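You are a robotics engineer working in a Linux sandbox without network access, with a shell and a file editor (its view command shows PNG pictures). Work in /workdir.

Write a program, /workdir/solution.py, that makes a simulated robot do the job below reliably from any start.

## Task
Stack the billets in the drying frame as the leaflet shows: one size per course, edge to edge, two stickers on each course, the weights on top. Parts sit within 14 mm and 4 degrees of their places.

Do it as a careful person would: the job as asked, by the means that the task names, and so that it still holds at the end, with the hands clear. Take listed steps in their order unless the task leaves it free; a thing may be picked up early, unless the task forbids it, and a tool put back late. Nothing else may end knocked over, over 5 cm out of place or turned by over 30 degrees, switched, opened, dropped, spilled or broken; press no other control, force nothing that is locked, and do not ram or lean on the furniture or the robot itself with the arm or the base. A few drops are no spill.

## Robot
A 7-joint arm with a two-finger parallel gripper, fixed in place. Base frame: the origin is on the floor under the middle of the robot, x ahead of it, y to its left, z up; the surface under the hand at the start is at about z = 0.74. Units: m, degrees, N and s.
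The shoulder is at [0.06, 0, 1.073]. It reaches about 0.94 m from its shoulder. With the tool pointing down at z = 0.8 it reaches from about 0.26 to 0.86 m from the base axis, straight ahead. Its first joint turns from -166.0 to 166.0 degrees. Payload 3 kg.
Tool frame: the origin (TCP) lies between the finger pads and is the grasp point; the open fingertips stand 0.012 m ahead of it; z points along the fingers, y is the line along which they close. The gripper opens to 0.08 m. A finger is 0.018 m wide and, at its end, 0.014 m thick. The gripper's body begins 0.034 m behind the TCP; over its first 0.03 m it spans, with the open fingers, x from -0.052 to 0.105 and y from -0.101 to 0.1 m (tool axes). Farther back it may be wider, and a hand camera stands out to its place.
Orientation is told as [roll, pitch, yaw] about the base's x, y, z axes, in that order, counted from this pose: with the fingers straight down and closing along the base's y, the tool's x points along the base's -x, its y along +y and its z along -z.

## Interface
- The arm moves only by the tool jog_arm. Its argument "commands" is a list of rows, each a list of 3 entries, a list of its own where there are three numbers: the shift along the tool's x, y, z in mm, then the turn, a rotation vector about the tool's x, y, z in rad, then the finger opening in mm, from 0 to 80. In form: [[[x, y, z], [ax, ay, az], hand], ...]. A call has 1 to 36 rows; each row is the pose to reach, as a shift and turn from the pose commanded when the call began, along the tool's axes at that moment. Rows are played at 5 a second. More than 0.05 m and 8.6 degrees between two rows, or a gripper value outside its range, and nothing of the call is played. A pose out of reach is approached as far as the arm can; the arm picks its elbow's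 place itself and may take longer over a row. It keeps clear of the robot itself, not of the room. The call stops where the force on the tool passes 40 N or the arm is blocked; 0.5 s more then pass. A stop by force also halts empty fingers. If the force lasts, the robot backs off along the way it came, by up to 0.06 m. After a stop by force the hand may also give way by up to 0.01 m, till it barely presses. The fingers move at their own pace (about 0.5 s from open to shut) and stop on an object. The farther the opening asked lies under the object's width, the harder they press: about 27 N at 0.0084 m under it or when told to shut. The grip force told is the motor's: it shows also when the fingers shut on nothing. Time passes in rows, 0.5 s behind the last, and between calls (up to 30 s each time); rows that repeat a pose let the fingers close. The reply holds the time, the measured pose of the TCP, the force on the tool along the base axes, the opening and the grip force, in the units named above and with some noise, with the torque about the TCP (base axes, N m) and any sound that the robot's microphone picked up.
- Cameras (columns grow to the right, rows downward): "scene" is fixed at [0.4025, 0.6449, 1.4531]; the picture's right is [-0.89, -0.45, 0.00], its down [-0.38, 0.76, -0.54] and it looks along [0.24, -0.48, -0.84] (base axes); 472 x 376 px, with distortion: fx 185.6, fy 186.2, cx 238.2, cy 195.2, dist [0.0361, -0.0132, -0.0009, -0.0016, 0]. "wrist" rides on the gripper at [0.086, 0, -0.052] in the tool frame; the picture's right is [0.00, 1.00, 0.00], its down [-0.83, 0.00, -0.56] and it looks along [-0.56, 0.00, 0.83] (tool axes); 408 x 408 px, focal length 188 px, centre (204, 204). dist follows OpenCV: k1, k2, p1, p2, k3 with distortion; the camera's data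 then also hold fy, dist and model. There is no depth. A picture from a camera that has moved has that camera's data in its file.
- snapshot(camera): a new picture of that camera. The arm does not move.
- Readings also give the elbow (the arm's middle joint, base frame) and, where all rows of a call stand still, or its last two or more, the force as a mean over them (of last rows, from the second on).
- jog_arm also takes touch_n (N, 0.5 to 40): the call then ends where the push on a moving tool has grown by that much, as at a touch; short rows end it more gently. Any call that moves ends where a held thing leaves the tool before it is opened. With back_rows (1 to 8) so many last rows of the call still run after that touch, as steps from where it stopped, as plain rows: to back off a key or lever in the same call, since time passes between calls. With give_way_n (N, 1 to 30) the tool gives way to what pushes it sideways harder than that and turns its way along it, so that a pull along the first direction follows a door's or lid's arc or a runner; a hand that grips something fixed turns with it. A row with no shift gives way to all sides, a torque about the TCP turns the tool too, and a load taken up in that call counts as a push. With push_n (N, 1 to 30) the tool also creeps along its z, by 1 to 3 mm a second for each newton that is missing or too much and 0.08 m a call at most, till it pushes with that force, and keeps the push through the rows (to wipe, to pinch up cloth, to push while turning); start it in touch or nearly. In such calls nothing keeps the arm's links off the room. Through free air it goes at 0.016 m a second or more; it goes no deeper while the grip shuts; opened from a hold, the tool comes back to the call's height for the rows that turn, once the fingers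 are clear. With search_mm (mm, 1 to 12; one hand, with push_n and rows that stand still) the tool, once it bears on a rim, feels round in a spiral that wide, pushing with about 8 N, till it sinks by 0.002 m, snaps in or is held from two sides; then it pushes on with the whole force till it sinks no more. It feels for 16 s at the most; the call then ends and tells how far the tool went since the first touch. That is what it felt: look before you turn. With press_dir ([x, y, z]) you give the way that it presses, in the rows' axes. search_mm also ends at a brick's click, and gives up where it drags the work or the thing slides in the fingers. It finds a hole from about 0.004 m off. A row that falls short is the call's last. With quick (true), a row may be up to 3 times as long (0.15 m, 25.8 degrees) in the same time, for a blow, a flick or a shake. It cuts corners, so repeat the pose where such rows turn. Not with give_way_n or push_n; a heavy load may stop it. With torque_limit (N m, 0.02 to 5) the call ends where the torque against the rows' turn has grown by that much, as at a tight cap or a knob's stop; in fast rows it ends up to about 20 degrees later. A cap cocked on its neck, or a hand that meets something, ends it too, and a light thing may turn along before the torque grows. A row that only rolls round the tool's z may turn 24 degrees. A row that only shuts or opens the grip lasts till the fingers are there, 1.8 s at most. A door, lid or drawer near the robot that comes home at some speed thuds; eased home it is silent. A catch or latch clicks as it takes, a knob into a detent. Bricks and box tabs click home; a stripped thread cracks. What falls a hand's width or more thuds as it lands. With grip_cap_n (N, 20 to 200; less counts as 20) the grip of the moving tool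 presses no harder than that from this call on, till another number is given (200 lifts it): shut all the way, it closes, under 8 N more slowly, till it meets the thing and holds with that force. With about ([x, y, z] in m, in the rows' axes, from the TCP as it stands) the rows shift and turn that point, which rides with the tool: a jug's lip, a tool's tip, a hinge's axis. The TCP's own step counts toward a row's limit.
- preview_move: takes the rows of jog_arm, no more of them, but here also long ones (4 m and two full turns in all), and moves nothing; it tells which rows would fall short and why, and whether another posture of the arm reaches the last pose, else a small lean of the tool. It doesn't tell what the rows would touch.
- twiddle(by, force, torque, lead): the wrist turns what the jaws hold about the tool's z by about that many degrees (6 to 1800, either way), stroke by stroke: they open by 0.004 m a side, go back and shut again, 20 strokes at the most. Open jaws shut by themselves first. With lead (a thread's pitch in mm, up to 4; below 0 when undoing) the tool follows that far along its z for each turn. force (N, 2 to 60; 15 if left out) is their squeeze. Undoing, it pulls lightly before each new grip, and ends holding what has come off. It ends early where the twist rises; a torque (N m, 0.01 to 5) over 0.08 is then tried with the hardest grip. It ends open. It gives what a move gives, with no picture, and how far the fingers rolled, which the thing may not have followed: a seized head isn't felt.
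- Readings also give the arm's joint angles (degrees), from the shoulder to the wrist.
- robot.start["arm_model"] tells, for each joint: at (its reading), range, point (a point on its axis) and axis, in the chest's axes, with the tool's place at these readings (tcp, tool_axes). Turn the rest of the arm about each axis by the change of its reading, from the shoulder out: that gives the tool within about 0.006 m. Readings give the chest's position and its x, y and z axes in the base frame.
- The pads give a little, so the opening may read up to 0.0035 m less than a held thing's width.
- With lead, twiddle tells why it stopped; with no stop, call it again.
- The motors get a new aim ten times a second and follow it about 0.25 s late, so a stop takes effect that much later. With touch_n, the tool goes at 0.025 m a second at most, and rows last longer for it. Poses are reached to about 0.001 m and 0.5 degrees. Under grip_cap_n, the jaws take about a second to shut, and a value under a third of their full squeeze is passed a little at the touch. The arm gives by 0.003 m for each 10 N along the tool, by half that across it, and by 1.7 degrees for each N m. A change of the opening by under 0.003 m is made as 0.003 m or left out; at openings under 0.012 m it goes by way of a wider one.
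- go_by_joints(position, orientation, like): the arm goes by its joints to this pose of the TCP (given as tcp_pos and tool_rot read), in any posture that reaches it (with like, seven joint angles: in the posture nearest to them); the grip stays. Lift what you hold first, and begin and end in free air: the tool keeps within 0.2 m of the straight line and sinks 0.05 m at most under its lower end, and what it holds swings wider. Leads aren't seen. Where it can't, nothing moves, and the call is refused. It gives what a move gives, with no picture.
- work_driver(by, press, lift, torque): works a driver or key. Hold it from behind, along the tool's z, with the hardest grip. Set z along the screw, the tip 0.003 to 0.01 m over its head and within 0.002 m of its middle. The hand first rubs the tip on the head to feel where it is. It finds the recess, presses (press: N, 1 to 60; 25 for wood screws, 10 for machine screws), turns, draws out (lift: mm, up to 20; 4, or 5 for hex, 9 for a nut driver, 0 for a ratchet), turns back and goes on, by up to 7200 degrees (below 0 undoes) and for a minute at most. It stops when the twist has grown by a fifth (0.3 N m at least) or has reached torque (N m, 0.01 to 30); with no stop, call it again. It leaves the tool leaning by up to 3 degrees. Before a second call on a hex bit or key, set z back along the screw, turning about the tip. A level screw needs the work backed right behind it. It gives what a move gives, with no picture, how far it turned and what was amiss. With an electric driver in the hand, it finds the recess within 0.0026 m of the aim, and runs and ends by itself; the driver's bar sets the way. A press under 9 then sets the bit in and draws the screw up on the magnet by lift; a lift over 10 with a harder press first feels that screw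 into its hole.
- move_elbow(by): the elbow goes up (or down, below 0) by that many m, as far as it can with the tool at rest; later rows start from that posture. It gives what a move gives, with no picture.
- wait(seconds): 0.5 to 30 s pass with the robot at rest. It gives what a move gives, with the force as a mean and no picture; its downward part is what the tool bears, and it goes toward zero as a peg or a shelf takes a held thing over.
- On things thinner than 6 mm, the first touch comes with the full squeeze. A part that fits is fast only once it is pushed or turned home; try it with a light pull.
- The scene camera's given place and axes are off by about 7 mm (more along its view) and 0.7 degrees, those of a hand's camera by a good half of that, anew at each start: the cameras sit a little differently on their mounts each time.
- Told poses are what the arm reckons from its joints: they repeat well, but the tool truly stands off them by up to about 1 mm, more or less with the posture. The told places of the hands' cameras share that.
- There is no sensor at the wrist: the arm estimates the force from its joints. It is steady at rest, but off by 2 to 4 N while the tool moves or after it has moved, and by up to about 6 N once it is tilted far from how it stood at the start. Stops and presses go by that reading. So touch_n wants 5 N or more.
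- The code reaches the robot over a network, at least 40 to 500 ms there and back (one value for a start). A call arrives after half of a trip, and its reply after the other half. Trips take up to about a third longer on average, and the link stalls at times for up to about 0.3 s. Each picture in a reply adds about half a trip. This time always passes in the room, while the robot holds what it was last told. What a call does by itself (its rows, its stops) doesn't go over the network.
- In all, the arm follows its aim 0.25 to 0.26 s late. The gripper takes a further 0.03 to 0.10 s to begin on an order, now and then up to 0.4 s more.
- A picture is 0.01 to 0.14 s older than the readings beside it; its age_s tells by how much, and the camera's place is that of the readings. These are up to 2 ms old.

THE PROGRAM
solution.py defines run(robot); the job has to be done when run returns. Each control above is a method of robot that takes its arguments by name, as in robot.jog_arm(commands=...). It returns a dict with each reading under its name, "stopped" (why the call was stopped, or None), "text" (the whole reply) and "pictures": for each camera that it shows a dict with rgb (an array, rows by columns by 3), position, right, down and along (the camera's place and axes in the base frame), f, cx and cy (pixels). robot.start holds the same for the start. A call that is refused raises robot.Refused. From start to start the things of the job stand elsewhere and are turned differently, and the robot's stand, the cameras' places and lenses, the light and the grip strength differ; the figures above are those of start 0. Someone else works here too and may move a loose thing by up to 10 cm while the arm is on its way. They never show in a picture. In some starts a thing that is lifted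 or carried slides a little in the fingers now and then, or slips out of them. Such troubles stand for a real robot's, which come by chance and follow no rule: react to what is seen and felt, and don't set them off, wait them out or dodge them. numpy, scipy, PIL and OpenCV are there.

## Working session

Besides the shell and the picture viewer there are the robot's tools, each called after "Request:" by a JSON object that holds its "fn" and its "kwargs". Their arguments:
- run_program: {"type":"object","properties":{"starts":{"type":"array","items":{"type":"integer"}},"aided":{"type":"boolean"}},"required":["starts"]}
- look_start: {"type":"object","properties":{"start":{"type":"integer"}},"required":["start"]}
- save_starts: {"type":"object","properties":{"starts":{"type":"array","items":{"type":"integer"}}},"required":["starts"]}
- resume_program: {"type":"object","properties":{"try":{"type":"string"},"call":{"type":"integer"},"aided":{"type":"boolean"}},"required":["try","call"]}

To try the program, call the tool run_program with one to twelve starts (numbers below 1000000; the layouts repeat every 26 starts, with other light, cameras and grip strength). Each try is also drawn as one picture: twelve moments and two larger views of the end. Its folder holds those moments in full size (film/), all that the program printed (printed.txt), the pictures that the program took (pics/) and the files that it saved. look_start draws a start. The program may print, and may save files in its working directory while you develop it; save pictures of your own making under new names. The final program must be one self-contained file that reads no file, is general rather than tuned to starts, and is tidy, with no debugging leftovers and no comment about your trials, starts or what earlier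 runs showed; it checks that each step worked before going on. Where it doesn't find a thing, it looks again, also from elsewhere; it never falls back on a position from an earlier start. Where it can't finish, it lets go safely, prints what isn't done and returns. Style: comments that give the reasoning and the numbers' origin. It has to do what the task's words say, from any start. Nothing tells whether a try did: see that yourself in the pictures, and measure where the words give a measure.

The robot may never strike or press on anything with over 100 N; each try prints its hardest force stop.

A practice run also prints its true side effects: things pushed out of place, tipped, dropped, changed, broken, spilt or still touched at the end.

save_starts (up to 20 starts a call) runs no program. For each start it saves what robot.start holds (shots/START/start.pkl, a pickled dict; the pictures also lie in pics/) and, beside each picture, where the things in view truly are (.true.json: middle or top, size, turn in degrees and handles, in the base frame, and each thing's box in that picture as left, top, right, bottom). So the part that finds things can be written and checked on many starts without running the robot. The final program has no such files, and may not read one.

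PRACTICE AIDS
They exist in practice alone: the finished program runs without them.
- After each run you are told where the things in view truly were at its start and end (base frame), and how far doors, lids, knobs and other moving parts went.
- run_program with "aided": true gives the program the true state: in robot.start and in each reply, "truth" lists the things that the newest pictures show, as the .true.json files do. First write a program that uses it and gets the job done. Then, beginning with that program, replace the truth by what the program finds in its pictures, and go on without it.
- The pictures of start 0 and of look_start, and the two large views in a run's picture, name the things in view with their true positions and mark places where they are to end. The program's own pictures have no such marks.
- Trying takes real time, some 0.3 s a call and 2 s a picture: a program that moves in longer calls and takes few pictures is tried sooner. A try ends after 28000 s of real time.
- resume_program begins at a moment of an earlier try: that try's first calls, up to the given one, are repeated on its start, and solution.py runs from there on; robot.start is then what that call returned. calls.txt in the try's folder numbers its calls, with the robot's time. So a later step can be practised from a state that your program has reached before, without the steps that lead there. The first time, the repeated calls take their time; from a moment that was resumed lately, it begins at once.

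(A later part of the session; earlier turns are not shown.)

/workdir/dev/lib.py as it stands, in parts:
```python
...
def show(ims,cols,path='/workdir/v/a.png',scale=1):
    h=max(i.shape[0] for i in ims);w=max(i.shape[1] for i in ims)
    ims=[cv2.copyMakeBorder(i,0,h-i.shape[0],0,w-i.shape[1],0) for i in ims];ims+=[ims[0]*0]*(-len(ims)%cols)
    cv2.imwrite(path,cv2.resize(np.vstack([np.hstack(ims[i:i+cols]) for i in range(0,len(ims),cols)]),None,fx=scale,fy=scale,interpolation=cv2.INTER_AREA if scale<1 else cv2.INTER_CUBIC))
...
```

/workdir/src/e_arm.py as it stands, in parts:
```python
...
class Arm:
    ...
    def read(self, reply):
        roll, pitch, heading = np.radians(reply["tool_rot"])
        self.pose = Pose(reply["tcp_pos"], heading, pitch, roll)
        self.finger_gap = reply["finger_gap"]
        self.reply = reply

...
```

```bash
cd /workdir && ls && ls src dev runs && wc -l src/*.py
```

```text
dev
pics
runs
shots
solution.py
src
start0
v
dev:
base.py
build.py
cal0.pkl
cal12.pkl
cal13.pkl
cal16.pkl
cal17.pkl
cal19.pkl
cal2.pkl
cal23.pkl
cal4.pkl
cal5.pkl
cal6.pkl
cal7.pkl
cols.py
fitframe.py
hand.py
leaf.py
lib.py
mkworlds.py
stats.py
t1.py
t2.py
t3.py
t4.py
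t5.py
vis.py
worlds.pkl
x_exp.py
x_exp2.py
x_survey.py

runs:
003_start0
004_start4
005_start4
006_start0
006_start5
007_start12
007_start13
007_start16
007_start17
007_start19
007_start2
007_start23
007_start4
007_start6
007_start7
008_start0
010_start1
010_start3
011_start10
011_start11
011_start14
011_start15
011_start18
011_start20
011_start21
011_start22
011_start24
011_start25
011_start8
011_start9
012_start21
013_start21
013_start22
013_start25
014_start0
015_start0

src:
a_head.py
b_geometry.py
c_vision.py
d_find.py
e_arm.py
f_bench.py
   40 src/a_head.py
   98 src/b_geometry.py
  182 src/c_vision.py
  174 src/d_find.py
  143 src/e_arm.py
   94 src/f_bench.py
  731 total
```

```bash
cd /workdir && cat src/a_head.py src/b_geometry.py src/c_vision.py
```

```text
"""Stacks the billets, stickers and weights in the drying frame.

The wrist camera maps the bench. Every grip, push and set-down is checked against a box model of
the hand and of the room before it is made, and by touch or by a picture afterwards.
Lengths are in m and angles in rad unless a name or comment says otherwise.
"""
import itertools
from collections import Counter

import cv2
import numpy as np
from scipy.optimize import least_squares
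from scipy.spatial.transform import Rotation

# ---------------------------------------------------------------------------------- the job

TABLE = 0.74
# Length, width and height of the parts, as measured on the bench.
SIZES = {
    "square billet": (0.280, 0.035, 0.030),
    "narrow billet": (0.280, 0.044, 0.024),
    "wide billet": (0.280, 0.058, 0.018),
    "sticker": (0.192, 0.025, 0.016),
    "weight": (0.244, 0.025, 0.014),
}
# The leaflet's steps, from the bottom up.
LAYERS = [("square billet", 5), ("sticker", 2), ("narrow billet", 4), ("sticker", 2),
          ("wide billet", 3), ("sticker", 2), ("weight", 2)]

# The frame's x runs along the billets. Two bearers lie across it, joined by two low rails, and
# a post stands on each end of each bearer. Stickers and weights lie right above the bearers.
BEARER_X, POST_Y = 0.100, 0.106
BEARER = (0.030, 0.250, 0.030)
RAIL = (0.170, 0.030, 0.015)
POST = (0.012, 0.012, 0.180)

# Bench top (depth, width) and leaflet board (height, width), which leans back from the robot.
BENCH = (0.80, 1.35)
LEAFLET = (0.30, 0.42)
LEAFLET_LEAN = np.radians(30)

# --------------------------------------------------------------------------------- geometry

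UP = np.array([0.0, 0.0, 1.0])
SIGNS = np.array(list(itertools.product((-1.0, 1.0), repeat=3)))


def turn(axis, angle):
    return Rotation.from_euler(axis, angle).as_matrix()


def wrap(angle, period=2 * np.pi):
    return (angle + period / 2) % period - period / 2


class Box:
    """An oriented box. A part's x runs along its length, y across it and z up."""

    def __init__(self, centre, axes, size, kind=None):
        self.centre = np.array(centre, float)
        self.axes = axes
        self.size = np.array(size, float)
        self.kind = kind

    @classmethod
    def lying(cls, x, y, yaw, size, kind=None, floor=TABLE):
        return cls((x, y, floor + size[2] / 2), turn("z", yaw), size, kind)

    @property
    def yaw(self):
        return np.arctan2(self.axes[1, 0], self.axes[0, 0])

    @property
    def top(self):
        return self.centre[2] + self.size[2] / 2

    def point(self, *local):
        return self.centre + self.axes @ local

    def local(self, points):
        return (points - self.centre) @ self.axes

    def at(self, shares):
        """Points that are given in half sizes from the middle."""
        return self.centre + (shares * self.size / 2) @ self.axes.T

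    def corners(self):
        return self.at(SIGNS)

    def grown(self, by):
        return Box(self.centre, self.axes, self.size + 2 * np.asarray(by), self.kind)

    def shifted(self, by):
        return Box(self.centre + by, self.axes, self.size, self.kind)

    def inside(self, *local, size, kind=None):
        """A box with the same axes, placed by this box's coordinates."""
        return Box(self.point(*local), self.axes, size, kind)


def gap(these, those, sweep=(0, 0, 0)):
    """The least gap between two sets of boxes while the first moves by `sweep`; below 0 they meet.

    Two boxes are apart if they are apart along the cross product of some two of their edges.
    """
    if not these or not those:
        return np.inf
    half_sweep = np.asarray(sweep, float) / 2
    centres, edges = [[np.array([read(box) for box in boxes]) for boxes in (these, those)]
                      for read in (lambda box: box.centre, lambda box: (box.axes * (box.size / 2 + 1e-5)).T)]
    apart = centres[0][:, None] + half_sweep - centres[1]
    radii = [np.linalg.norm(e, axis=(1, 2)) for e in edges]
    far = np.linalg.norm(apart, axis=2) - radii[0][:, None] - radii[1] - np.linalg.norm(half_sweep)
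    a, b = np.nonzero(far < 0.05)
    if not len(a):
        return far.min()
    spans = np.concatenate([edges[0][a], edges[1][b], np.tile(half_sweep, (len(a), 1, 1))], axis=1)
    i, j = np.triu_indices(7 if half_sweep.any() else 6, 1)
    normals = np.cross(spans[:, i], spans[:, j])
    lengths = np.linalg.norm(normals, axis=2, keepdims=True)
    normals /= np.maximum(lengths, 1e-14)
    gaps = abs(normals @ apart[a, b][..., None])[..., 0] - abs(normals @ spans.transpose(0, 2, 1)).sum(2)
    return min(np.where(lengths[..., 0] > 1e-14, gaps, -np.inf).max(1).min(), 0.05)


def frame_pieces(frame):
    """Bearers and rails of a frame that is given as a flat box at table height."""
    bearers = [frame.inside(s * BEARER_X, 0, BEARER[2] / 2, size=BEARER) for s in (-1, 1)]
    return bearers + [frame.inside(0, s * POST_Y, RAIL[2] / 2, size=RAIL) for s in (-1, 1)]


def frame_posts(frame):
    return [frame.inside(a * BEARER_X, b * POST_Y, POST[2] / 2, size=POST)
            for a in (-1, 1) for b in (-1, 1)]


def flat(x, y, yaw, size=(0, 0)):
    return Box((x, y, TABLE), turn("z", yaw), (*size, 0))

# ----------------------------------------------------------------------------------- vision

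# The wrist camera's nominal place and axes (right, down, along) in the tool frame.
CAMERA_AT = np.array([0.086, 0.0, -0.0515])
CAMERA_AXES = np.array([[0, -0.8269, -0.5623], [1, 0, 0], [0, -0.5623, 0.8269]])

# Maps of the bench: 2 mm cells, rows along the base's y and columns along its x.
CELL = 0.002
MAP_ORIGIN = np.array([-0.5, -1.2])
MAP_SHAPE = (1200, 900)


def to_cells(points):
    return (np.asarray(points)[..., :2] - MAP_ORIGIN) / CELL


def from_cells(cells):
    return np.asarray(cells) * CELL + MAP_ORIGIN


def fill(image, points, value=1):
    """Fills the convex hull of the points, which are given to a fraction of a pixel."""
    hull = cv2.convexHull(np.round(np.clip(points, -5000, 5000) * 8).astype(np.int32))
    cv2.fillConvexPoly(image, hull, value, shift=3)


def footprints(boxes):
    image = np.zeros(MAP_SHAPE, np.uint8)
    for box in boxes:
        fill(image, to_cells(box.corners()))
    return image > 0


def sample(image, pixels, outside):
    grid = pixels.reshape(len(pixels), -1, 2).astype(np.float32)
    values = cv2.remap(image, grid, None, cv2.INTER_LINEAR, borderValue=outside)
    return values.reshape(pixels.shape[:-1])


class View:
    """One wrist picture. `mount` corrects the camera's told place and axes, in its own axes."""

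    def __init__(self, picture, opening, mount):
        red, green, blue = picture["rgb"].astype(np.float32).transpose(2, 0, 1)
        # Everything on the bench is warmer than its blue top. The difference gives the sharpest
        # edges; the ratio is the same in shade and in light.
        self.warmth = red - blue
        self.tint = cv2.GaussianBlur(100 * (red - blue) / (red + blue + 40), (0, 0), 0.5)
        self.yellow = 100 * (2 * green - red - blue) / (red + green + blue + 60)
        self.shade = -(red + green + blue) / 3
        self.focal = picture["f"]
        self.middle = np.array([picture["cx"], picture["cy"]]) - 0.5
        self.told_eye = np.array(picture["position"])
        told = np.column_stack([picture["right"], picture["down"], picture["along"]])
        self.told_axes = Rotation.from_matrix(told).as_matrix()
        axes = self.told_axes @ CAMERA_AXES.T
        self.tool = Box(self.told_eye - axes @ CAMERA_AT, axes, (0, 0, 0))
        self.opening = opening
        self.set_mount(mount)

    def set_mount(self, mount):
        self.eye = self.told_eye + self.told_axes @ mount[:3]
        self.axes = self.told_axes @ Rotation.from_rotvec(mount[3:]).as_matrix()

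    def project(self, points):
        local = (points - self.eye) @ self.axes
        return local[..., :2] / np.maximum(local[..., 2:], 1e-3) * self.focal + self.middle

    def hidden(self, boxes=()):
        """Pixels that the hand or one of the boxes covers."""
        half = self.opening / 2
        hand = [self.tool.inside(0, 0, -0.043, size=(0.066, 0.2, 0.022))]
        for side in (-1, 1):
            hand.append(self.tool.inside(0, side * (half + 0.007), 0, size=(0.03, 0.026, 0.036)))
            hand.append(self.tool.inside(0, side * (half + 0.018), -0.022, size=(0.03, 0.03, 0.036)))
        image = np.zeros(self.tint.shape, np.uint8)
        for box in [*hand, *boxes]:
            fill(image, self.project(box.corners()))
        return image

    def from_above(self, image, height):
        """The image laid on the map at this height; NaN where it is seen too flatly or not at all."""
        lens = np.array([[self.focal, 0, self.middle[0]], [0, self.focal, self.middle[1]], [0, 0, 1]])
        plane = np.column_stack([(CELL, 0, 0), (0, CELL, 0), (*MAP_ORIGIN, height) - self.eye])
        laid = cv2.warpPerspective(image, lens @ self.axes.T @ plane, MAP_SHAPE[::-1],
                                   flags=cv2.INTER_LINEAR | cv2.WARP_INVERSE_MAP, borderValue=np.nan)
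        near = np.zeros(MAP_SHAPE, np.uint8)
        radius = int(1.5 * (self.eye[2] - height) / CELL)
        cv2.circle(near, tuple(int(v) for v in to_cells(self.eye)), radius, 1, -1)
        laid[near == 0] = np.nan
        return laid


def carve(views, feature, boxes=(), heights=(0.004, 0.011)):
    """The least value of a feature that any view sees at each cell of the map.

    A part hides the blue behind it in some views only, so the least tint leaves its footprint.
    Two heights within the thinnest part trim both its near and its far side.
    """
    least = np.full(MAP_SHAPE, np.nan, np.float32)
    for view in views:
        image = np.where(view.hidden(boxes), np.nan, getattr(view, feature)).astype(np.float32)
        for height in heights:
            least = np.fmin(least, view.from_above(image, TABLE + height))
    return least


def outline(box, eye):
    """Points 8 mm apart on the edges that bound the box as the eye sees it, with their axes.

    The points are given in half sizes of the box.
    """
    seen = box.local(eye) / (box.size / 2)
    points, along = [], []
    for k in range(3):
        i, j = (k + 1) % 3, (k + 2) % 3
        steps = np.linspace(-1, 1, max(int(box.size[k] / 0.008), 2) + 1)[1:-1]
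        for a, b in itertools.product((-1, 1), repeat=2):
            if (a * seen[i] > 1) != (b * seen[j] > 1):
                edge = np.empty((len(steps), 3))
                edge[:, i], edge[:, j], edge[:, k] = a, b, steps
                points.append(edge)
                along += [k] * len(steps)
    return np.vstack(points), np.array(along)


def find_edges(view, box, others, reach):
    """Seeks the step from warm to blue within `reach` pixels of the box's outline.

    Returns, for each outline point in plain view: its place on the box, the pixel of the step,
    the outward normal and whether there is a step at all.
    """
    local, along = outline(box, view.eye)
    points = box.at(local)
    pixels = view.project(points)
    tangent = view.project(points + 1e-3 * box.axes.T[along]) - pixels
    normal = tangent[:, ::-1] * (1, -1) / (np.linalg.norm(tangent, axis=1, keepdims=True) + 1e-9)
    inward = view.project(box.at(local * np.eye(3)[along]))
    normal *= np.sign(((pixels - inward) * normal).sum(1))[:, None]

    def across(steps):
        return pixels[:, None] + np.asarray(steps)[:, None] * normal[:, None]

    steps = np.arange(-reach - 1, reach + 1.01, 0.5)
    profile = sample(view.warmth, across(steps), np.nan)
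    covered = sample(view.hidden(others).astype(np.float32), across([-2, 0, 2, 3.5]), 1).max(1)
    plain = (covered < 0.1) & np.isfinite(profile).all(1) & ((points - view.eye) @ view.axes[:, 2] > 0.02)
    drop = np.nan_to_num(profile[:, :-4] - profile[:, 4:])
    best = np.clip(drop.argmax(1), 1, drop.shape[1] - 2)
    before, peak, after = (drop[np.arange(len(best)), best + d] for d in (-1, 0, 1))
    offset = steps[best + 2] + 0.25 * (before - after) / np.minimum(before - 2 * peak + after, -1e-6)
    offset += 0.4  # the shade at a thing's foot puts the step this far inside its true outline
    # 12 grey levels are about four times the cameras' grain.
    found = (peak > 12) & (peak >= before) & (peak >= after)
    return local[plain], (pixels + offset[:, None] * normal)[plain], normal[plain], found[plain]


def fit_edges(views, build, start, others, reaches):
    """Adjusts the numbers from which `build` makes boxes till their outlines lie on the edges.

    Returns the numbers and, for each outline point in plain view, its miss in pixels.
    """
    numbers = np.array(start, float)
    for reach in reaches:
        boxes = build(numbers)
        edges = [(view, i, *find_edges(view, box, boxes[:i] + boxes[i + 1:] + others, reach))
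                 for view in views for i, box in enumerate(boxes)]
        found = np.concatenate([edge[5] for edge in edges] + [np.zeros(0, bool)])
        if found.sum() < 12:
            return numbers, np.full(max(len(found), 1), np.inf)

        def misses(trial):
            boxes = build(trial)
            return np.concatenate([
                ((view.project(boxes[i].at(local)) - pixels) * normal).sum(1)
                for view, i, local, pixels, normal, _ in edges])

        # The weak pull towards the start holds what the edges in view leave open.
        numbers = least_squares(lambda trial: np.r_[misses(trial)[found], 20 * (trial - start)], numbers,
                                loss="cauchy", f_scale=reach / 5, x_scale=1e-3, max_nfev=15).x
    return numbers, np.where(found, abs(misses(numbers)), np.inf)
```

```bash
cd /workdir && cat src/d_find.py
```

```text
BLUE = -24  # the bench's tint is -35 to -50, that of all else over -15
LEAST_PATCH = 300  # cells; a quarter of a sticker


def largest_patch(mask, join):
    """Map points of the largest patch in the mask; gaps up to `join` wide do not part it."""
    width = int(join / CELL) + 1
    mask = cv2.morphologyEx(mask.astype(np.uint8), cv2.MORPH_OPEN, np.ones((3, 3)))
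    count, labels = cv2.connectedComponents(cv2.dilate(mask, np.ones((width, width))))
    if count < 2:
        return np.zeros((0, 2))
    largest = np.bincount(labels[mask > 0]).argmax()
    return from_cells(np.argwhere((labels == largest) & (mask > 0))[:, ::-1])


def enclose(points):
    """The smallest flat rectangle round the points."""
    (x, y), size, angle = cv2.minAreaRect(points.astype(np.float32))
    return flat(x, y, np.radians(angle), size)


def find_bench(tint):
    """The bench top as a flat box whose x points away from the robot, or None."""
    blue = largest_patch(tint < BLUE, join=0)
    if len(blue) * CELL ** 2 < 0.15:
        return None
    seen = enclose(blue)
    ahead = min(seen.yaw + np.arange(4) * np.pi / 2, key=lambda yaw: -seen.centre @ turn("z", yaw)[:, 0])
    axes = turn("z", ahead)
    local = blue @ axes[:2, :2]
    rim = 0.005  # the blue is worn off at least this far all round
    (front, right), left = local.min(0) - rim, local[:, 1].max() + rim
    x, y, _ = axes @ (front + BENCH[0] / 2, (left + right) / 2, 0)
    return flat(x, y, ahead, (BENCH[0], left - right))


def find_frame(views):
    """The frame to about a centimetre and a quarter turn, or None."""
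    yellow = largest_patch(carve(views, "yellow", heights=[0.015]) > 4, join=0.03)  # wood and bench stay under 0
    if len(yellow) < 100:
        return None
    seen = enclose(yellow)
    return flat(*seen.centre[:2], seen.yaw) if np.all(abs(seen.size[:2] - 0.24) < 0.04) else None


def calibrate(views, rough):
    """Fits the frame's pose and the camera's mount together. Returns both and the share of hits.

    The frame is nearly square, so both quarter turns are tried: only one puts the high bearers
    where the pictures show them.
    """
    def build(numbers):
        for view in views:
            view.set_mount(numbers[3:])
        return frame_pieces(flat(*numbers[:3]))

    fits = []
    for yaw in (rough.yaw, rough.yaw + np.pi / 2):
        numbers = np.r_[rough.centre[:2], yaw, np.zeros(6)]
        for reaches in ((12, 8), (5, 3, 2.5)):
            posts = [post.grown(0.003) for post in frame_posts(flat(*numbers[:3]))]
            numbers, misses = fit_edges(views, build, numbers, posts, reaches)
        fits.append((flat(*numbers[:3]), numbers[3:], np.mean(misses < 1)))
    return max(fits, key=lambda fit: fit[2])


def leaflet_box(x, y, yaw):
    """The board whose lower edge has its middle at x, y."""
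    axes = turn("z", yaw) @ turn("y", LEAFLET_LEAN - np.pi / 2)
    return Box((x, y, TABLE) + axes[:, 0] * LEAFLET[0] / 2, axes, (*LEAFLET, 0.004))


def find_leaflet(views, bench, tint):
    """The leaflet's board, or None. Its foot is the nearest broad band on the bench with no blue."""
    cells = np.argwhere(footprints([bench.inside(0.18, 0, 0, size=(0.36, 1.0, 0))]))[:, ::-1]
    depth = (from_cells(cells) - bench.centre[:2]) @ bench.axes[:2, 0]
    gain = np.full(MAP_SHAPE, -1, np.float32)
    gain[cells[:, 1], cells[:, 0]] = np.where(tint[cells[:, 1], cells[:, 0]] > BLUE, 1 - 2 * depth, -1)
    _, band = max((best_cover(gain, cells, bench.yaw + swing, (0.08, LEAFLET[1], 0))
                   for swing in np.radians(np.arange(-20, 21))), key=lambda cover: cover[0])
    foot = band.point(-0.04, 0, 0)
    near = [view for view in views if np.linalg.norm((view.eye - foot)[:2]) < 0.5]
    numbers, misses = fit_edges(near, lambda n: [leaflet_box(*n)], (*foot[:2], band.yaw), [], (6, 3))
    return leaflet_box(*numbers) if np.mean(misses < 1.5) > 0.5 else None


def propose_parts(tint, light, ground, wanted):
    """Rough boxes of the wanted kinds that cover the patches on the open ground which are not blue."""
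    ground = ground & np.isfinite(tint)
    over = np.nan_to_num(tint - np.median(tint[ground & (tint < BLUE)]))
    # An edge lies halfway between the blue and the part beside it. Shaded gaps between parts read
    # up to 15 over the plain blue, the black weights 25 or more.
    level = np.maximum(cv2.blur(cv2.dilate(over, np.ones((9, 9))), (3, 3)), 22)
    filled = ((over > 0.55 * level) & ground).astype(np.uint8)
    filled = cv2.morphologyEx(filled, cv2.MORPH_OPEN, np.ones((4, 4)))
    boxes = []
    contours = cv2.findContours(filled, cv2.RETR_EXTERNAL, cv2.CHAIN_APPROX_NONE)[0]
    for contour in [contour for contour in contours if cv2.contourArea(contour) > LEAST_PATCH]:
        # A box gains by this patch and loses by blue; hidden ground and other patches hardly count.
        gain = np.where(ground, np.clip(3 * (over / level - 0.5), -1, -0.1), -0.1).astype(np.float32)
        cv2.drawContours(gain, [contour], 0, 1, -1)
        around = cv2.dilate(gain, np.ones((41, 41))) > 0
        # Weights are darker than the bench round them, wood is lighter.
        dark = np.median(light[gain > 0]) < 0.9 * np.percentile(light[around & ground & (filled == 0)], 25)
        kinds = [kind for kind in wanted if (kind == "weight") == dark]
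        corners = cv2.approxPolyDP(contour, 3, True)[:, 0]
        yaws = [np.arctan2(*side[::-1]) for side in corners - np.roll(corners, 1, 0) if np.hypot(*side) > 25]
        yaws += [enclose(from_cells(contour[:, 0])).yaw + k * np.pi / 2 for k in (0, 1)]
        while kinds:
            gain[footprints([box.grown(0.004) for box in boxes]) & (gain > 0)] = -0.1
            score, box = max((best_cover(gain, contour[:, 0], yaw, SIZES[kind], kind)
                              for yaw in yaws for kind in kinds), key=lambda cover: cover[0])
            if score < LEAST_PATCH:
                break
            boxes.append(box)
    return boxes


def best_cover(gain, cells, yaw, size, kind=None):
    """The box of this size and direction, near these cells, that holds the most gain."""
    axes = turn("z", yaw)[:2, :2]
    span = [int(round(length / CELL)) for length in size[:2]]
    corner = (cells @ axes).min(0) - span
    shape = (cells @ axes).max(0) + span - corner
    turned = cv2.warpAffine(gain, np.c_[axes, axes @ corner], tuple(int(n) for n in shape),
                            flags=cv2.INTER_LINEAR | cv2.WARP_INVERSE_MAP)
    _, score, _, place = cv2.minMaxLoc(cv2.boxFilter(turned, -1, span, normalize=False))
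    return score, Box.lying(*from_cells(axes @ (corner + place)), yaw, size, kind)


def nearest_views(views, box, count=6):
    return sorted(views, key=lambda view: np.linalg.norm(view.project(box.centre) - (204, 150))
                  + 300 * np.linalg.norm(view.eye - box.centre))[:count]


def refit(views, part, others, reaches=(5, 2.5)):
    """The part moved in its plane to where the pictures show it, and the share of hits."""
    def build(numbers):
        return [Box((*numbers[:2], part.centre[2]), turn("z", numbers[2]), part.size, part.kind)]

    numbers, misses = fit_edges(views, build, (*part.centre[:2], part.yaw), others, reaches)
    return build(numbers)[0], np.mean(misses < 1.5)


def classify(views, rough, others):
    """The part that a rough box stands for, by its measured size. It may lie on its side."""
    numbers, _ = fit_edges(views, lambda n: [Box.lying(*n[:3], n[3:])],
                           (*rough.centre[:2], rough.yaw, *rough.size), others, (6, 4, 2.5))
    # Widths are measured to 1 mm, heights to 2 mm and lengths, with an end hidden, to 10 mm.
    poses = [(kind, size) for kind, (length, width, height) in SIZES.items()
             if (kind == "weight") == (rough.kind == "weight")
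             for size in ((length, width, height), (length, height, width))]
    kind, size = min(poses, key=lambda pose: np.linalg.norm((numbers[3:] - pose[1]) / (10, 1, 2)))
    return refit(views, Box.lying(*numbers[:3], size, kind), others, (3, 2.5))


def find_parts(views, ground, fixed, wanted):
    """The parts that lie flat on the open ground; `wanted` counts how many of each kind there are."""
    tint, light = carve(views, "tint", fixed), -carve(views, "shade", fixed)
    parts = []
    # A later round looks at what is left over, for the kinds that are still missing.
    for _ in range(3):
        missing = wanted - Counter(part.kind for part in parts)
        if not missing:
            break
        rough = propose_parts(tint, light, ground & ~footprints([part.grown(0.005) for part in parts]), missing)
        for box in rough:
            others = fixed + parts + [other for other in rough if other is not box]
            part, hits = classify(nearest_views(views, box), box, others)
            if hits > 0.7 and gap([part], parts) > -0.004:
                parts.append(part)
    return parts
```

```bash
cd /workdir && cat src/e_arm.py src/f_bench.py; cat dev/lib.py dev/build.py
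```

```text
# ---------------------------------------------------------------------------------- the arm

SHOULDER = np.array([0.06, 0.0, 1.073])
FINGERS_DOWN = np.diag([-1.0, 1.0, -1.0])
OPEN = 0.08
TIP = 0.0127  # the fingertips stand this far ahead of the TCP
FINGER = 0.0145  # a finger's thickness over its first 17 mm
CRUISE = 0.99  # at this TCP height a held billet passes 40 mm over the posts


class Trouble(Exception):
    """A step did not go as planned, so the bench has to be looked at anew."""


class Pose(Box):
    """A pose of the TCP. The camera looks along the heading; a positive pitch lifts it."""

    def __init__(self, centre, heading, pitch=0.0, roll=0.0):
        axes = Rotation.from_euler("xyz", (roll, pitch, heading)).as_matrix() @ FINGERS_DOWN
        super().__init__(centre, axes, (0, 0, 0))
        self.heading, self.pitch, self.roll = heading, pitch, roll

    def shifted(self, by):
        return Pose(self.centre + by, self.heading, self.pitch, self.roll)

    def at_height(self, z):
        return self.shifted(UP * (z - self.centre[2]))

    def polar(self):
        """Radius and bearing about the first joint, height, twist of the wrist, pitch and roll."""
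        x, y, _ = self.centre - SHOULDER
        bearing = np.arctan2(y, x)
        twist = wrap(self.heading - bearing - np.pi / 4) + np.pi / 4  # 45 degrees is the last joint's middle
        return np.array([np.hypot(x, y), bearing, self.centre[2], twist, self.pitch, self.roll])

    @classmethod
    def from_polar(cls, radius, bearing, z, twist, pitch, roll):
        centre = (SHOULDER[0] + radius * np.cos(bearing), radius * np.sin(bearing), z)
        return cls(centre, bearing + twist, pitch, roll)

    def wrist(self):
        """Where the fifth and sixth joints meet: 0.207 up the tool and 0.088 towards the shoulder."""
        x, y, _ = self.local(SHOULDER)
        return self.point(*(0.088 / np.hypot(x, y) * np.array([x, y])), -0.207)

    def reachable(self):
        # Stretched, the wrist is 0.719 from the shoulder, and the last joint turns 164 degrees each way.
        radius, _, _, twist, _, _ = self.polar()
        return (np.linalg.norm(self.wrist() - SHOULDER) < 0.713 and radius > 0.22
                and abs(twist - np.pi / 4) < np.radians(152))

    def fingers(self, opening):
        # Thickness and span along the tool's z of the tip, the bend and the root.
        shape = [(FINGER, -0.005, TIP), (0.019, -0.012, -0.005), (0.027, -0.034, -0.012)]
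        return [self.inside(0, side * (opening + thick) / 2, (z0 + z1) / 2, size=(0.019, thick, z1 - z0))
                for side in (-1, 1) for thick, z0, z1 in shape]

    def body(self):
        """The gripper behind its fingers, the camera with its bracket, and the arm's last links."""
        # Span along x, half width along y and span along z.
        shape = [(-0.021, 0.021, 0.101, -0.105, -0.034), (-0.032, 0.032, 0.07, -0.105, -0.034),
                 (-0.052, 0, 0.018, -0.09, -0.043), (0, 0.105, 0.015, -0.1, -0.04),
                 (-0.046, 0.046, 0.046, -0.29, -0.105)]
        boxes = [self.inside((x0 + x1) / 2, 0, (z0 + z1) / 2, size=(x1 - x0, 2 * half, z1 - z0))
                 for x0, x1, half, z0, z1 in shape]
        return boxes + [Box(self.wrist(), turn("z", self.polar()[1]), (0.1, 0.2, 0.1))]


class Arm:
    """Moves the tool through poses of the base frame, each time from where it is measured to be."""

    def __init__(self, robot):
        self.robot = robot
        self.opening = OPEN
        self.read(robot.start)

    def read(self, reply):
        roll, pitch, heading = np.radians(reply["tool_rot"])
        self.pose = Pose(reply["tcp_pos"], heading, pitch, roll)
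        self.finger_gap = reply["finger_gap"]
        self.reply = reply

    def jog(self, poses, **options):
        """One call. Returns why it was stopped, if it was."""
        rows = [[(1000 * self.pose.local(pose.centre)).tolist(),
                 Rotation.from_matrix(self.pose.axes.T @ pose.axes).as_rotvec().tolist(),
                 1000 * self.opening] for pose in poses]
        self.read(self.robot.jog_arm(commands=rows, **options))
        return self.reply["stopped"]

    def follow(self, path):
        """Runs through closely spaced poses in free air and checks that the arm got there."""
        path = path + path[-1:]  # a row at rest lets the arm settle
        while path:
            # A row's turn is a rotation vector from the call's first pose: keep it under a half turn.
            turns = [Rotation.from_matrix(self.pose.axes.T @ pose.axes).magnitude() for pose in path[:36]]
            count = next((i for i, angle in enumerate(turns) if angle > 2.9), len(turns))
            stopped = self.jog(path[:count])
            if stopped or np.linalg.norm(self.pose.centre - path[count - 1].centre) > 0.012:
                raise Trouble(stopped or "the arm fell short")
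            path = path[count:]

    def line(self, goal):
        self.follow(spaced([self.pose, goal], straight=True))

    def feel(self, goal, force=6, step=0.0025):
        """Creeps straight to the goal. Returns whether something stopped the tool on the way."""
        start = self.pose
        count = min(int(np.linalg.norm(goal.centre - start.centre) / step) + 1, 35)
        path = [goal.shifted((start.centre - goal.centre) * (1 - k / count)) for k in range(1, count + 1)]
        return bool(self.jog(path + path[-1:], touch_n=force))

    def set_opening(self, opening):
        self.opening = float(np.clip(opening, 0, OPEN))
        self.jog([self.pose] * 2)


def spaced(corners, straight=False, step=0.04):
    """Poses from corner to corner, a row apart, with a gentle start and end.

    The way runs round the first joint, or straight. Rows may be 0.05 and 8.6 degrees apart.
    """
    if straight:
        first = corners[0]
        keys = np.array([[*pose.centre, first.heading + wrap(pose.heading - first.heading), pose.pitch, pose.roll]
                         for pose in corners])
    else:
        keys = np.array([pose.polar() for pose in corners])
    fine = np.vstack([np.linspace(a, b, 40, endpoint=False) for a, b in zip(keys, keys[1:])] + [keys[-1:]])

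    def pose_of(key):
        return Pose(key[:3], *key[3:]) if straight else Pose.from_polar(*key)

    poses = [pose_of(key) for key in fine]
    turns = Rotation.from_matrix([a.axes.T @ b.axes for a, b in zip(poses, poses[1:])]).magnitude()
    shifts = np.linalg.norm(np.diff([pose.centre for pose in poses], axis=0), axis=1)
    rows = np.r_[0, np.cumsum(np.maximum(shifts / step, turns / np.radians(7.5)))]
    pace = np.ones(int(rows[-1]) + 3)
    pace[[0, -1]], pace[[1, -2]] = 0.3, 0.7
    marks = np.cumsum(pace) / pace.sum() * rows[-1]
    return [pose_of(key) for key in np.column_stack([np.interp(marks, rows, column) for column in fine.T])]


# -------------------------------------------------------------------------- looking round


class Workplace:
    """What is known of the bench, and the moves that look at it."""

    def __init__(self, robot):
        self.robot = robot
        self.arm = Arm(robot)
        self.mount = np.zeros(6)
        self.bench = self.leaflet = self.frame = None
        self.loose = []

    def room(self):
        """The robot's own column, the leaflet, and walls at the back and at both ends of the bench."""
        boxes = [Box(SHOULDER - 0.2 * UP, np.eye(3), (0.2, 0.24, 0.7))]
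        if self.bench:
            # The walls stand 0.06 behind the bench and 0.08 from its ends.
            boxes.append(self.bench.inside(BENCH[0] / 2 + 0.06 + 0.05, 0, 0.4, size=(0.1, 2, 1)))
            boxes += [self.bench.inside(0, side * (self.bench.size[1] / 2 + 0.075 + 0.05), 0.4, size=(2, 0.1, 1))
                      for side in (-1, 1)]
        return boxes + ([self.leaflet] if self.leaflet else [])

    def travel(self, goal):
        """Goes up, over and down to the goal; the way bends towards the robot where the room is tight."""
        start = self.arm.pose
        height = max(CRUISE, min(start.centre[2], goal.centre[2]))
        ends = [pose.at_height(max(height, pose.centre[2])) for pose in (start, goal)]
        over = ends
        if min(gap(pose.body(), self.room()) for pose in spaced(ends)) < 0.02 or \
                not all(pose.reachable() for pose in spaced(ends)[2:-2]):
            over = [ends[0], *[Pose.from_polar(0.42, *pose.polar()[1:]) for pose in ends], ends[1]]
        self.arm.follow(spaced([start, *over, goal]))

    def look(self):
        return View(self.robot.snapshot(camera="wrist")["pictures"]["wrist"], self.arm.finger_gap, self.mount)

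    def look_from(self, poses):
        """Pictures from those of the poses that the arm can safely take."""
        views = []
        for pose in poses:
            if pose.reachable() and gap(pose.body() + pose.fingers(OPEN), self.room()) > 0.03:
                self.travel(pose)
                views.append(self.look())
        return views

    def sweep(self):
        """Pictures along an arc close round the robot, to both sides till the bench ends."""
        views = []
        for side, first in ((1, 0), (-1, 1)):
            for count in range(first, 6):  # beyond 110 degrees the arm meets its own stand
                views += self.look_from([Pose.from_polar(0.42, side * count * np.radians(22), 1.01, 0, 0.35, 0)])
                if np.mean(views[-1].tint[:200] < BLUE) < 0.12:
                    break
        return views

    def look_round_frame(self, frame):
        bearing = Pose(frame.centre, 0).polar()[1]
        return self.look_from([Pose((*frame.centre[:2], 1.0), bearing + np.radians(twist))
                               for twist in (-90, 0, 90, 175)])

    def ring(self, radius, pitch, step, phase=0.0):
        """Poses on an arc about the robot, as far as it lies over the bench, starting at the nearer end."""
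        poses = [Pose.from_polar(radius, bearing, 1.015, 0, pitch, 0)
                 for bearing in np.arange(-2.4, 2.4, step) + phase * step]
        poses = [pose for pose in poses if np.all(abs(self.bench.local(pose.centre)[:2]) < self.bench.size[:2] / 2 + 0.04)]
        here = self.arm.pose.polar()[1]
        return poses if abs(poses[0].polar()[1] - here) < abs(poses[-1].polar()[1] - here) else poses[::-1]

    def ground(self):
        """The map's cells where a loose part can be told from the bench: not its worn rim, not the fixtures."""
        behind_leaflet = flat(*self.leaflet.point(0.03, 0, 0)[:2], self.leaflet.yaw, (0.18, 0.5))
        return footprints([self.bench.grown((-0.02, -0.02, 0))]) & \
            ~footprints([behind_leaflet, *[piece.grown(0.005) for piece in frame_pieces(self.frame)]])

    def first_survey(self):
        views = self.sweep()
        self.bench = find_bench(carve(views, "tint"))
        rough = find_frame(views)
        close = self.look_round_frame(rough)
        near = [view for view in views if np.linalg.norm((view.eye - rough.centre)[:2]) < 0.33]
        self.frame, self.mount, hits = calibrate(close + near, rough)
        views += close + self.look_from(self.ring(0.63, 0.2, 0.25))
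        for view in views:
            view.set_mount(self.mount)
        tint = carve(views, "tint")
        self.bench = find_bench(tint)
        self.leaflet = find_leaflet(views, self.bench, tint)
        fixed = [post.grown(0.003) for post in frame_posts(self.frame)] + frame_pieces(self.frame) + [self.leaflet]
        wanted = sum((Counter({kind: count}) for kind, count in LAYERS), Counter())
        self.loose = find_parts(views, self.ground(), fixed, wanted)
        print("frame hits %.2f" % hits, len(views), "views; missing", dict(wanted - Counter(p.kind for p in self.loose)), len(self.loose))
import glob,pickle,time,sys
for f in sorted(glob.glob('/workdir/src/*.py')): exec(compile(open(f).read(),f,'exec'))
def load(n): return pickle.load(open(sorted(glob.glob(f'/workdir/runs/*_start{n}/survey.pkl'))[-1],'rb'))
STARTS=[0,2,4,5,6,7,12,13,16,17,19,23]
def tbox(t):
    s=t['size'];return Box(t['centre'],turn('z',np.radians(t['yaw']+90)),(s[1],s[0],s[2]),t['name'].replace('short ',''))
def show(ims,cols,path='/workdir/v/a.png',scale=1):
    h=max(i.shape[0] for i in ims);w=max(i.shape[1] for i in ims)
    ims=[cv2.copyMakeBorder(i,0,h-i.shape[0],0,w-i.shape[1],0) for i in ims];ims+=[ims[0]*0]*(-len(ims)%cols)
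    cv2.imwrite(path,cv2.resize(np.vstack([np.hstack(ims[i:i+cols]) for i in range(0,len(ims),cols)]),None,fx=scale,fy=scale,interpolation=cv2.INTER_AREA if scale<1 else cv2.INTER_CUBIC))
def col(m,lo,hi):
    o=cv2.applyColorMap(np.clip((np.nan_to_num(m)-lo)/(hi-lo)*255,0,255).astype('u1'),cv2.COLORMAP_TURBO);o[np.isnan(m)]=0;return o
def world(n,cls=None):
    d=pickle.load(open('/workdir/dev/worlds.pkl','rb'))[n];cls=cls or Workplace;w=cls.__new__(cls)
    w.bench,w.leaflet,w.frame=[Box(*d[k]) for k in('bench','leaflet','frame')];w.loose=[Box(*p) for p in d['loose']];w.mount=d['mount'];return w
def sketch(w,extra=(),S=300,title=''):
    im=np.full((int(1.1*S),int(1.55*S),3),255,'u1');b=w.bench
    px=lambda P:(np.c_[.775-b.local(P)[:,1],.45-b.local(P)[:,0]]*S*8).astype('i4')
    def dr(x,c,f=True):
        h=cv2.convexHull(px(x.corners()));cv2.fillConvexPoly(im,h,c,cv2.LINE_AA,3) if f else cv2.polylines(im,[h],True,c,1,cv2.LINE_AA,3)
    dr(b,(240,215,190));dr(w.leaflet,(200,200,200))
    for x in frame_pieces(w.frame): dr(x,(0,190,230) if x.size[2]>.02 else (150,230,250))
    C={'square billet':(60,60,200),'narrow billet':(60,160,60),'wide billet':(200,90,60),'sticker':(170,60,170),'weight':(0,0,0)}
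    for x in w.loose: dr(x,C[x.kind])
    cv2.circle(im,tuple(int(v) for v in px(SHOULDER[None])[0]),int(.793*S*8),(120,120,120),1,cv2.LINE_AA,3)
    for x,c in extra: dr(x,c,False)
    cv2.putText(im,title,(3,18),0,.6,(0,0,0),2);return im
import sys,glob
s=''.join(open(f).read() for f in sorted(glob.glob('/workdir/src/*.py')))
for extra in sys.argv[1:]: s+='\n\n'+open(extra).read()
open('/workdir/solution.py','w').write(s)
```

```bash
cd /workdir && cat dev/x_exp2.py; ls runs/015_start0 runs/015_start0/film runs/015_start0/pics | head -80; cat runs/015_start0/printed.txt; tail -30 runs/015_start0/calls.txt | cut -c1-220
```

```text
def run(robot):
    w=Workplace(robot);w.first_survey();a=w.arm
    near=lambda x,y:min(w.loose,key=lambda p:np.hypot(p.centre[0]-x,p.centre[1]-y))
    def rel(tag): print(tag,a.pose.centre.round(4),a.reply['wrist_force'],a.reply['moment'],a.reply['finger_gap'],a.reply['gripper_force'],(a.reply['stopped'] or '')[:30])
    def away(p,k): 
        h=p.yaw+k*np.pi/2
        return h if np.cos(h-Pose(p.centre,0).polar()[1])>0 else h+np.pi
    def remeasure(p,shift):
        w.travel(Pose((*p.centre[:2],CRUISE),a.pose.heading));v=w.look();best=max((refit([v],p.shifted(shift*k),[q for q in w.loose if q is not p],(6,3)) for k in (0,.25,.5,.75,1)),key=lambda r:r[1])
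        print('  moved',(p.local(best[0].centre)*1e3).round(1),round(np.degrees(best[0].yaw-p.yaw),1),round(best[1],2));p.centre,p.axes=best[0].centre,best[0].axes
    for p,k,d,press in ((near(.75,.06),1,-.015,10),(near(.75,.06),0,.03,10),(near(.75,.06),0,-.03,18),(near(.479,.57),0,-.03,8)):
        h=away(p,1);u=turn('z',away(p,k))[:,0];print(p.kind,p.centre.round(3))
        g=Pose((*p.centre[:2],p.top+TIP+.012),h,.12);w.travel(g);a.line(g);rel('over')
        a.feel(g.shifted(-.02*UP));rel('touch');a.jog([a.pose]*6,push_n=press);rel('press')
        a.jog([a.pose.shifted(u*d*k/6) for k in range(1,7)]+[a.pose.shifted(u*d)]*2,push_n=press);rel('drag')
        remeasure(p,u*d)
runs/015_start0:
calls.txt
film
film.png
pics
printed.txt
solution.py

runs/015_start0/film:
00_0s.png
01_11s.png
02_25s.png
03_43s.png
04_59s.png
05_70s.png
06_76s.png
07_93s.png
08_106s.png
09_122s.png
10_136s.png
11_146s.png

runs/015_start0/pics:
000_scene.json
000_scene.png
000_wrist.json
000_wrist.png
002_wrist.json
002_wrist.png
004_wrist.json
004_wrist.png
007_wrist.json
007_wrist.png
010_wrist.json
010_wrist.png
012_wrist.json
012_wrist.png
015_wrist.json
015_wrist.png
017_wrist.json
017_wrist.png
020_wrist.json
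020_wrist.png
022_wrist.json
022_wrist.png
025_wrist.json
025_wrist.png
027_wrist.json
027_wrist.png
030_wrist.json
030_wrist.png
032_wrist.json
032_wrist.png
035_wrist.json
035_wrist.png
037_wrist.json
037_wrist.png
040_wrist.json
040_wrist.png
042_wrist.json
042_wrist.png
045_wrist.json
045_wrist.png
047_wrist.json
047_wrist.png
050_wrist.json
050_wrist.png
052_wrist.json
052_wrist.png
055_wrist.json
055_wrist.png
065_wrist.json
065_wrist.png
074_wrist.json
074_wrist.png
082_wrist.json
082_wrist.png
092_wrist.json
092_wrist.png
frame hits 0.91 22 views; missing {} 20
weight [0.762 0.052 0.747]
over [0.7612 0.0518 0.7788] [-0.1, 1.1, -2.1] [-0.11, 0.09, 0.03] 0.0801 0.0 
touch [0.7625 0.052  0.7588] [-0.1, 1.1, 1.0] [-0.15, 0.02, 0.14] 0.0801 0.1 
press [0.7614 0.0521 0.7538] [-4.3, -0.4, 10.0] [-0.03, 0.29, 0.15] 0.0797 0.1 
drag [0.7502 0.0526 0.7537] [8.8, 0.8, 9.8] [-0.33, 0.03, 0.18] 0.0799 0.1 
  moved [0. 0. 0.] 0.0 0.0
weight [0.762 0.052 0.747]
over [0.7623 0.0523 0.7792] [1.4, 2.7, -0.7] [-0.26, 0.24, 0.19] 0.0801 0.0 
touch [0.7613 0.0513 0.7585] [1.3, 0.3, 1.0] [-0.19, 0.07, 0.23] 0.0801 0.0 
press [0.7607 0.0513 0.7538] [-0.4, 1.6, 9.0] [-0.6, 0.17, 0.1] 0.0801 0.1 
drag [0.763  0.0767 0.7542] [-0.2, 0.3, -1.2] [-0.08, 0.14, 0.08] 0.0801 0.0 stopped in row 8: the force on
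  moved [0. 0. 0.] 0.0 0.0
weight [0.762 0.052 0.747]
over [0.7619 0.0515 0.7794] [-0.1, 1.0, -0.6] [-0.11, 0.1, 0.14] 0.0801 0.1 
touch [0.7618 0.0522 0.7582] [0.3, -0.1, 1.8] [0.03, 0.06, 0.03] 0.0801 0.2 
press [0.7612 0.052  0.754 ] [-5.9, -0.3, 18.4] [-0.25, 0.12, 0.3] 0.0799 0.1 
drag [0.7609 0.0487 0.7537] [-1.3, 0.3, 1.4] [0.0, 0.07, 0.09] 0.0801 0.0 stopped in row 4: the force on
  moved [0. 0. 0.] 0.0 0.0
wide billet [0.48  0.569 0.749]
over [0.4806 0.5686 0.783 ] [-0.4, -0.8, 0.4] [0.14, 0.2, 0.23] 0.0801 0.0 
touch [0.4797 0.5687 0.7719] [0.9, -0.4, 1.1] [0.01, 0.2, 0.01] 0.0801 0.0 stopped in row 8: the force on
press [0.4804 0.5692 0.7716] [-1.2, -0.2, 7.7] [0.06, 0.32, -0.01] 0.0801 0.1 
drag [0.4526 0.5685 0.7716] [4.3, 1.8, 7.6] [0.08, 0.36, 0.09] 0.0796 0.0 
  moved [-26.8   0.3   0. ] 0.1 1.0
43 75.5 s jog_arm
44 75.8 s snapshot
45 86.9 s jog_arm
46 88.5 s jog_arm
47 91.4 s jog_arm
48 93.4 s jog_arm
49 95.8 s jog_arm
50 98.7 s jog_arm
51 99.0 s snapshot
52 102.0 s jog_arm
53 103.6 s jog_arm
54 106.5 s jog_arm
55 108.5 s jog_arm
56 110.9 s jog_arm
57 113.7 s jog_arm
58 114.0 s snapshot
59 117.0 s jog_arm
60 118.7 s jog_arm
61 121.5 s jog_arm
62 123.5 s jog_arm
63 125.0 s jog_arm
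64 127.8 s jog_arm
65 128.2 s snapshot
66 134.0 s jog_arm
67 135.6 s jog_arm
68 137.9 s jog_arm
69 139.9 s jog_arm
70 142.3 s jog_arm
71 145.2 s jog_arm
72 145.5 s snapshot
```

```bash
cd /workdir && python -c "
exec(open('dev/lib.py').read())
ims=[cv2.imread(f'runs/015_start0/pics/{n}_wrist.png') for n in ('047','050','052','055','065','082')]
show(ims,3,scale=1.2)
"
```

```text
(no output)
```

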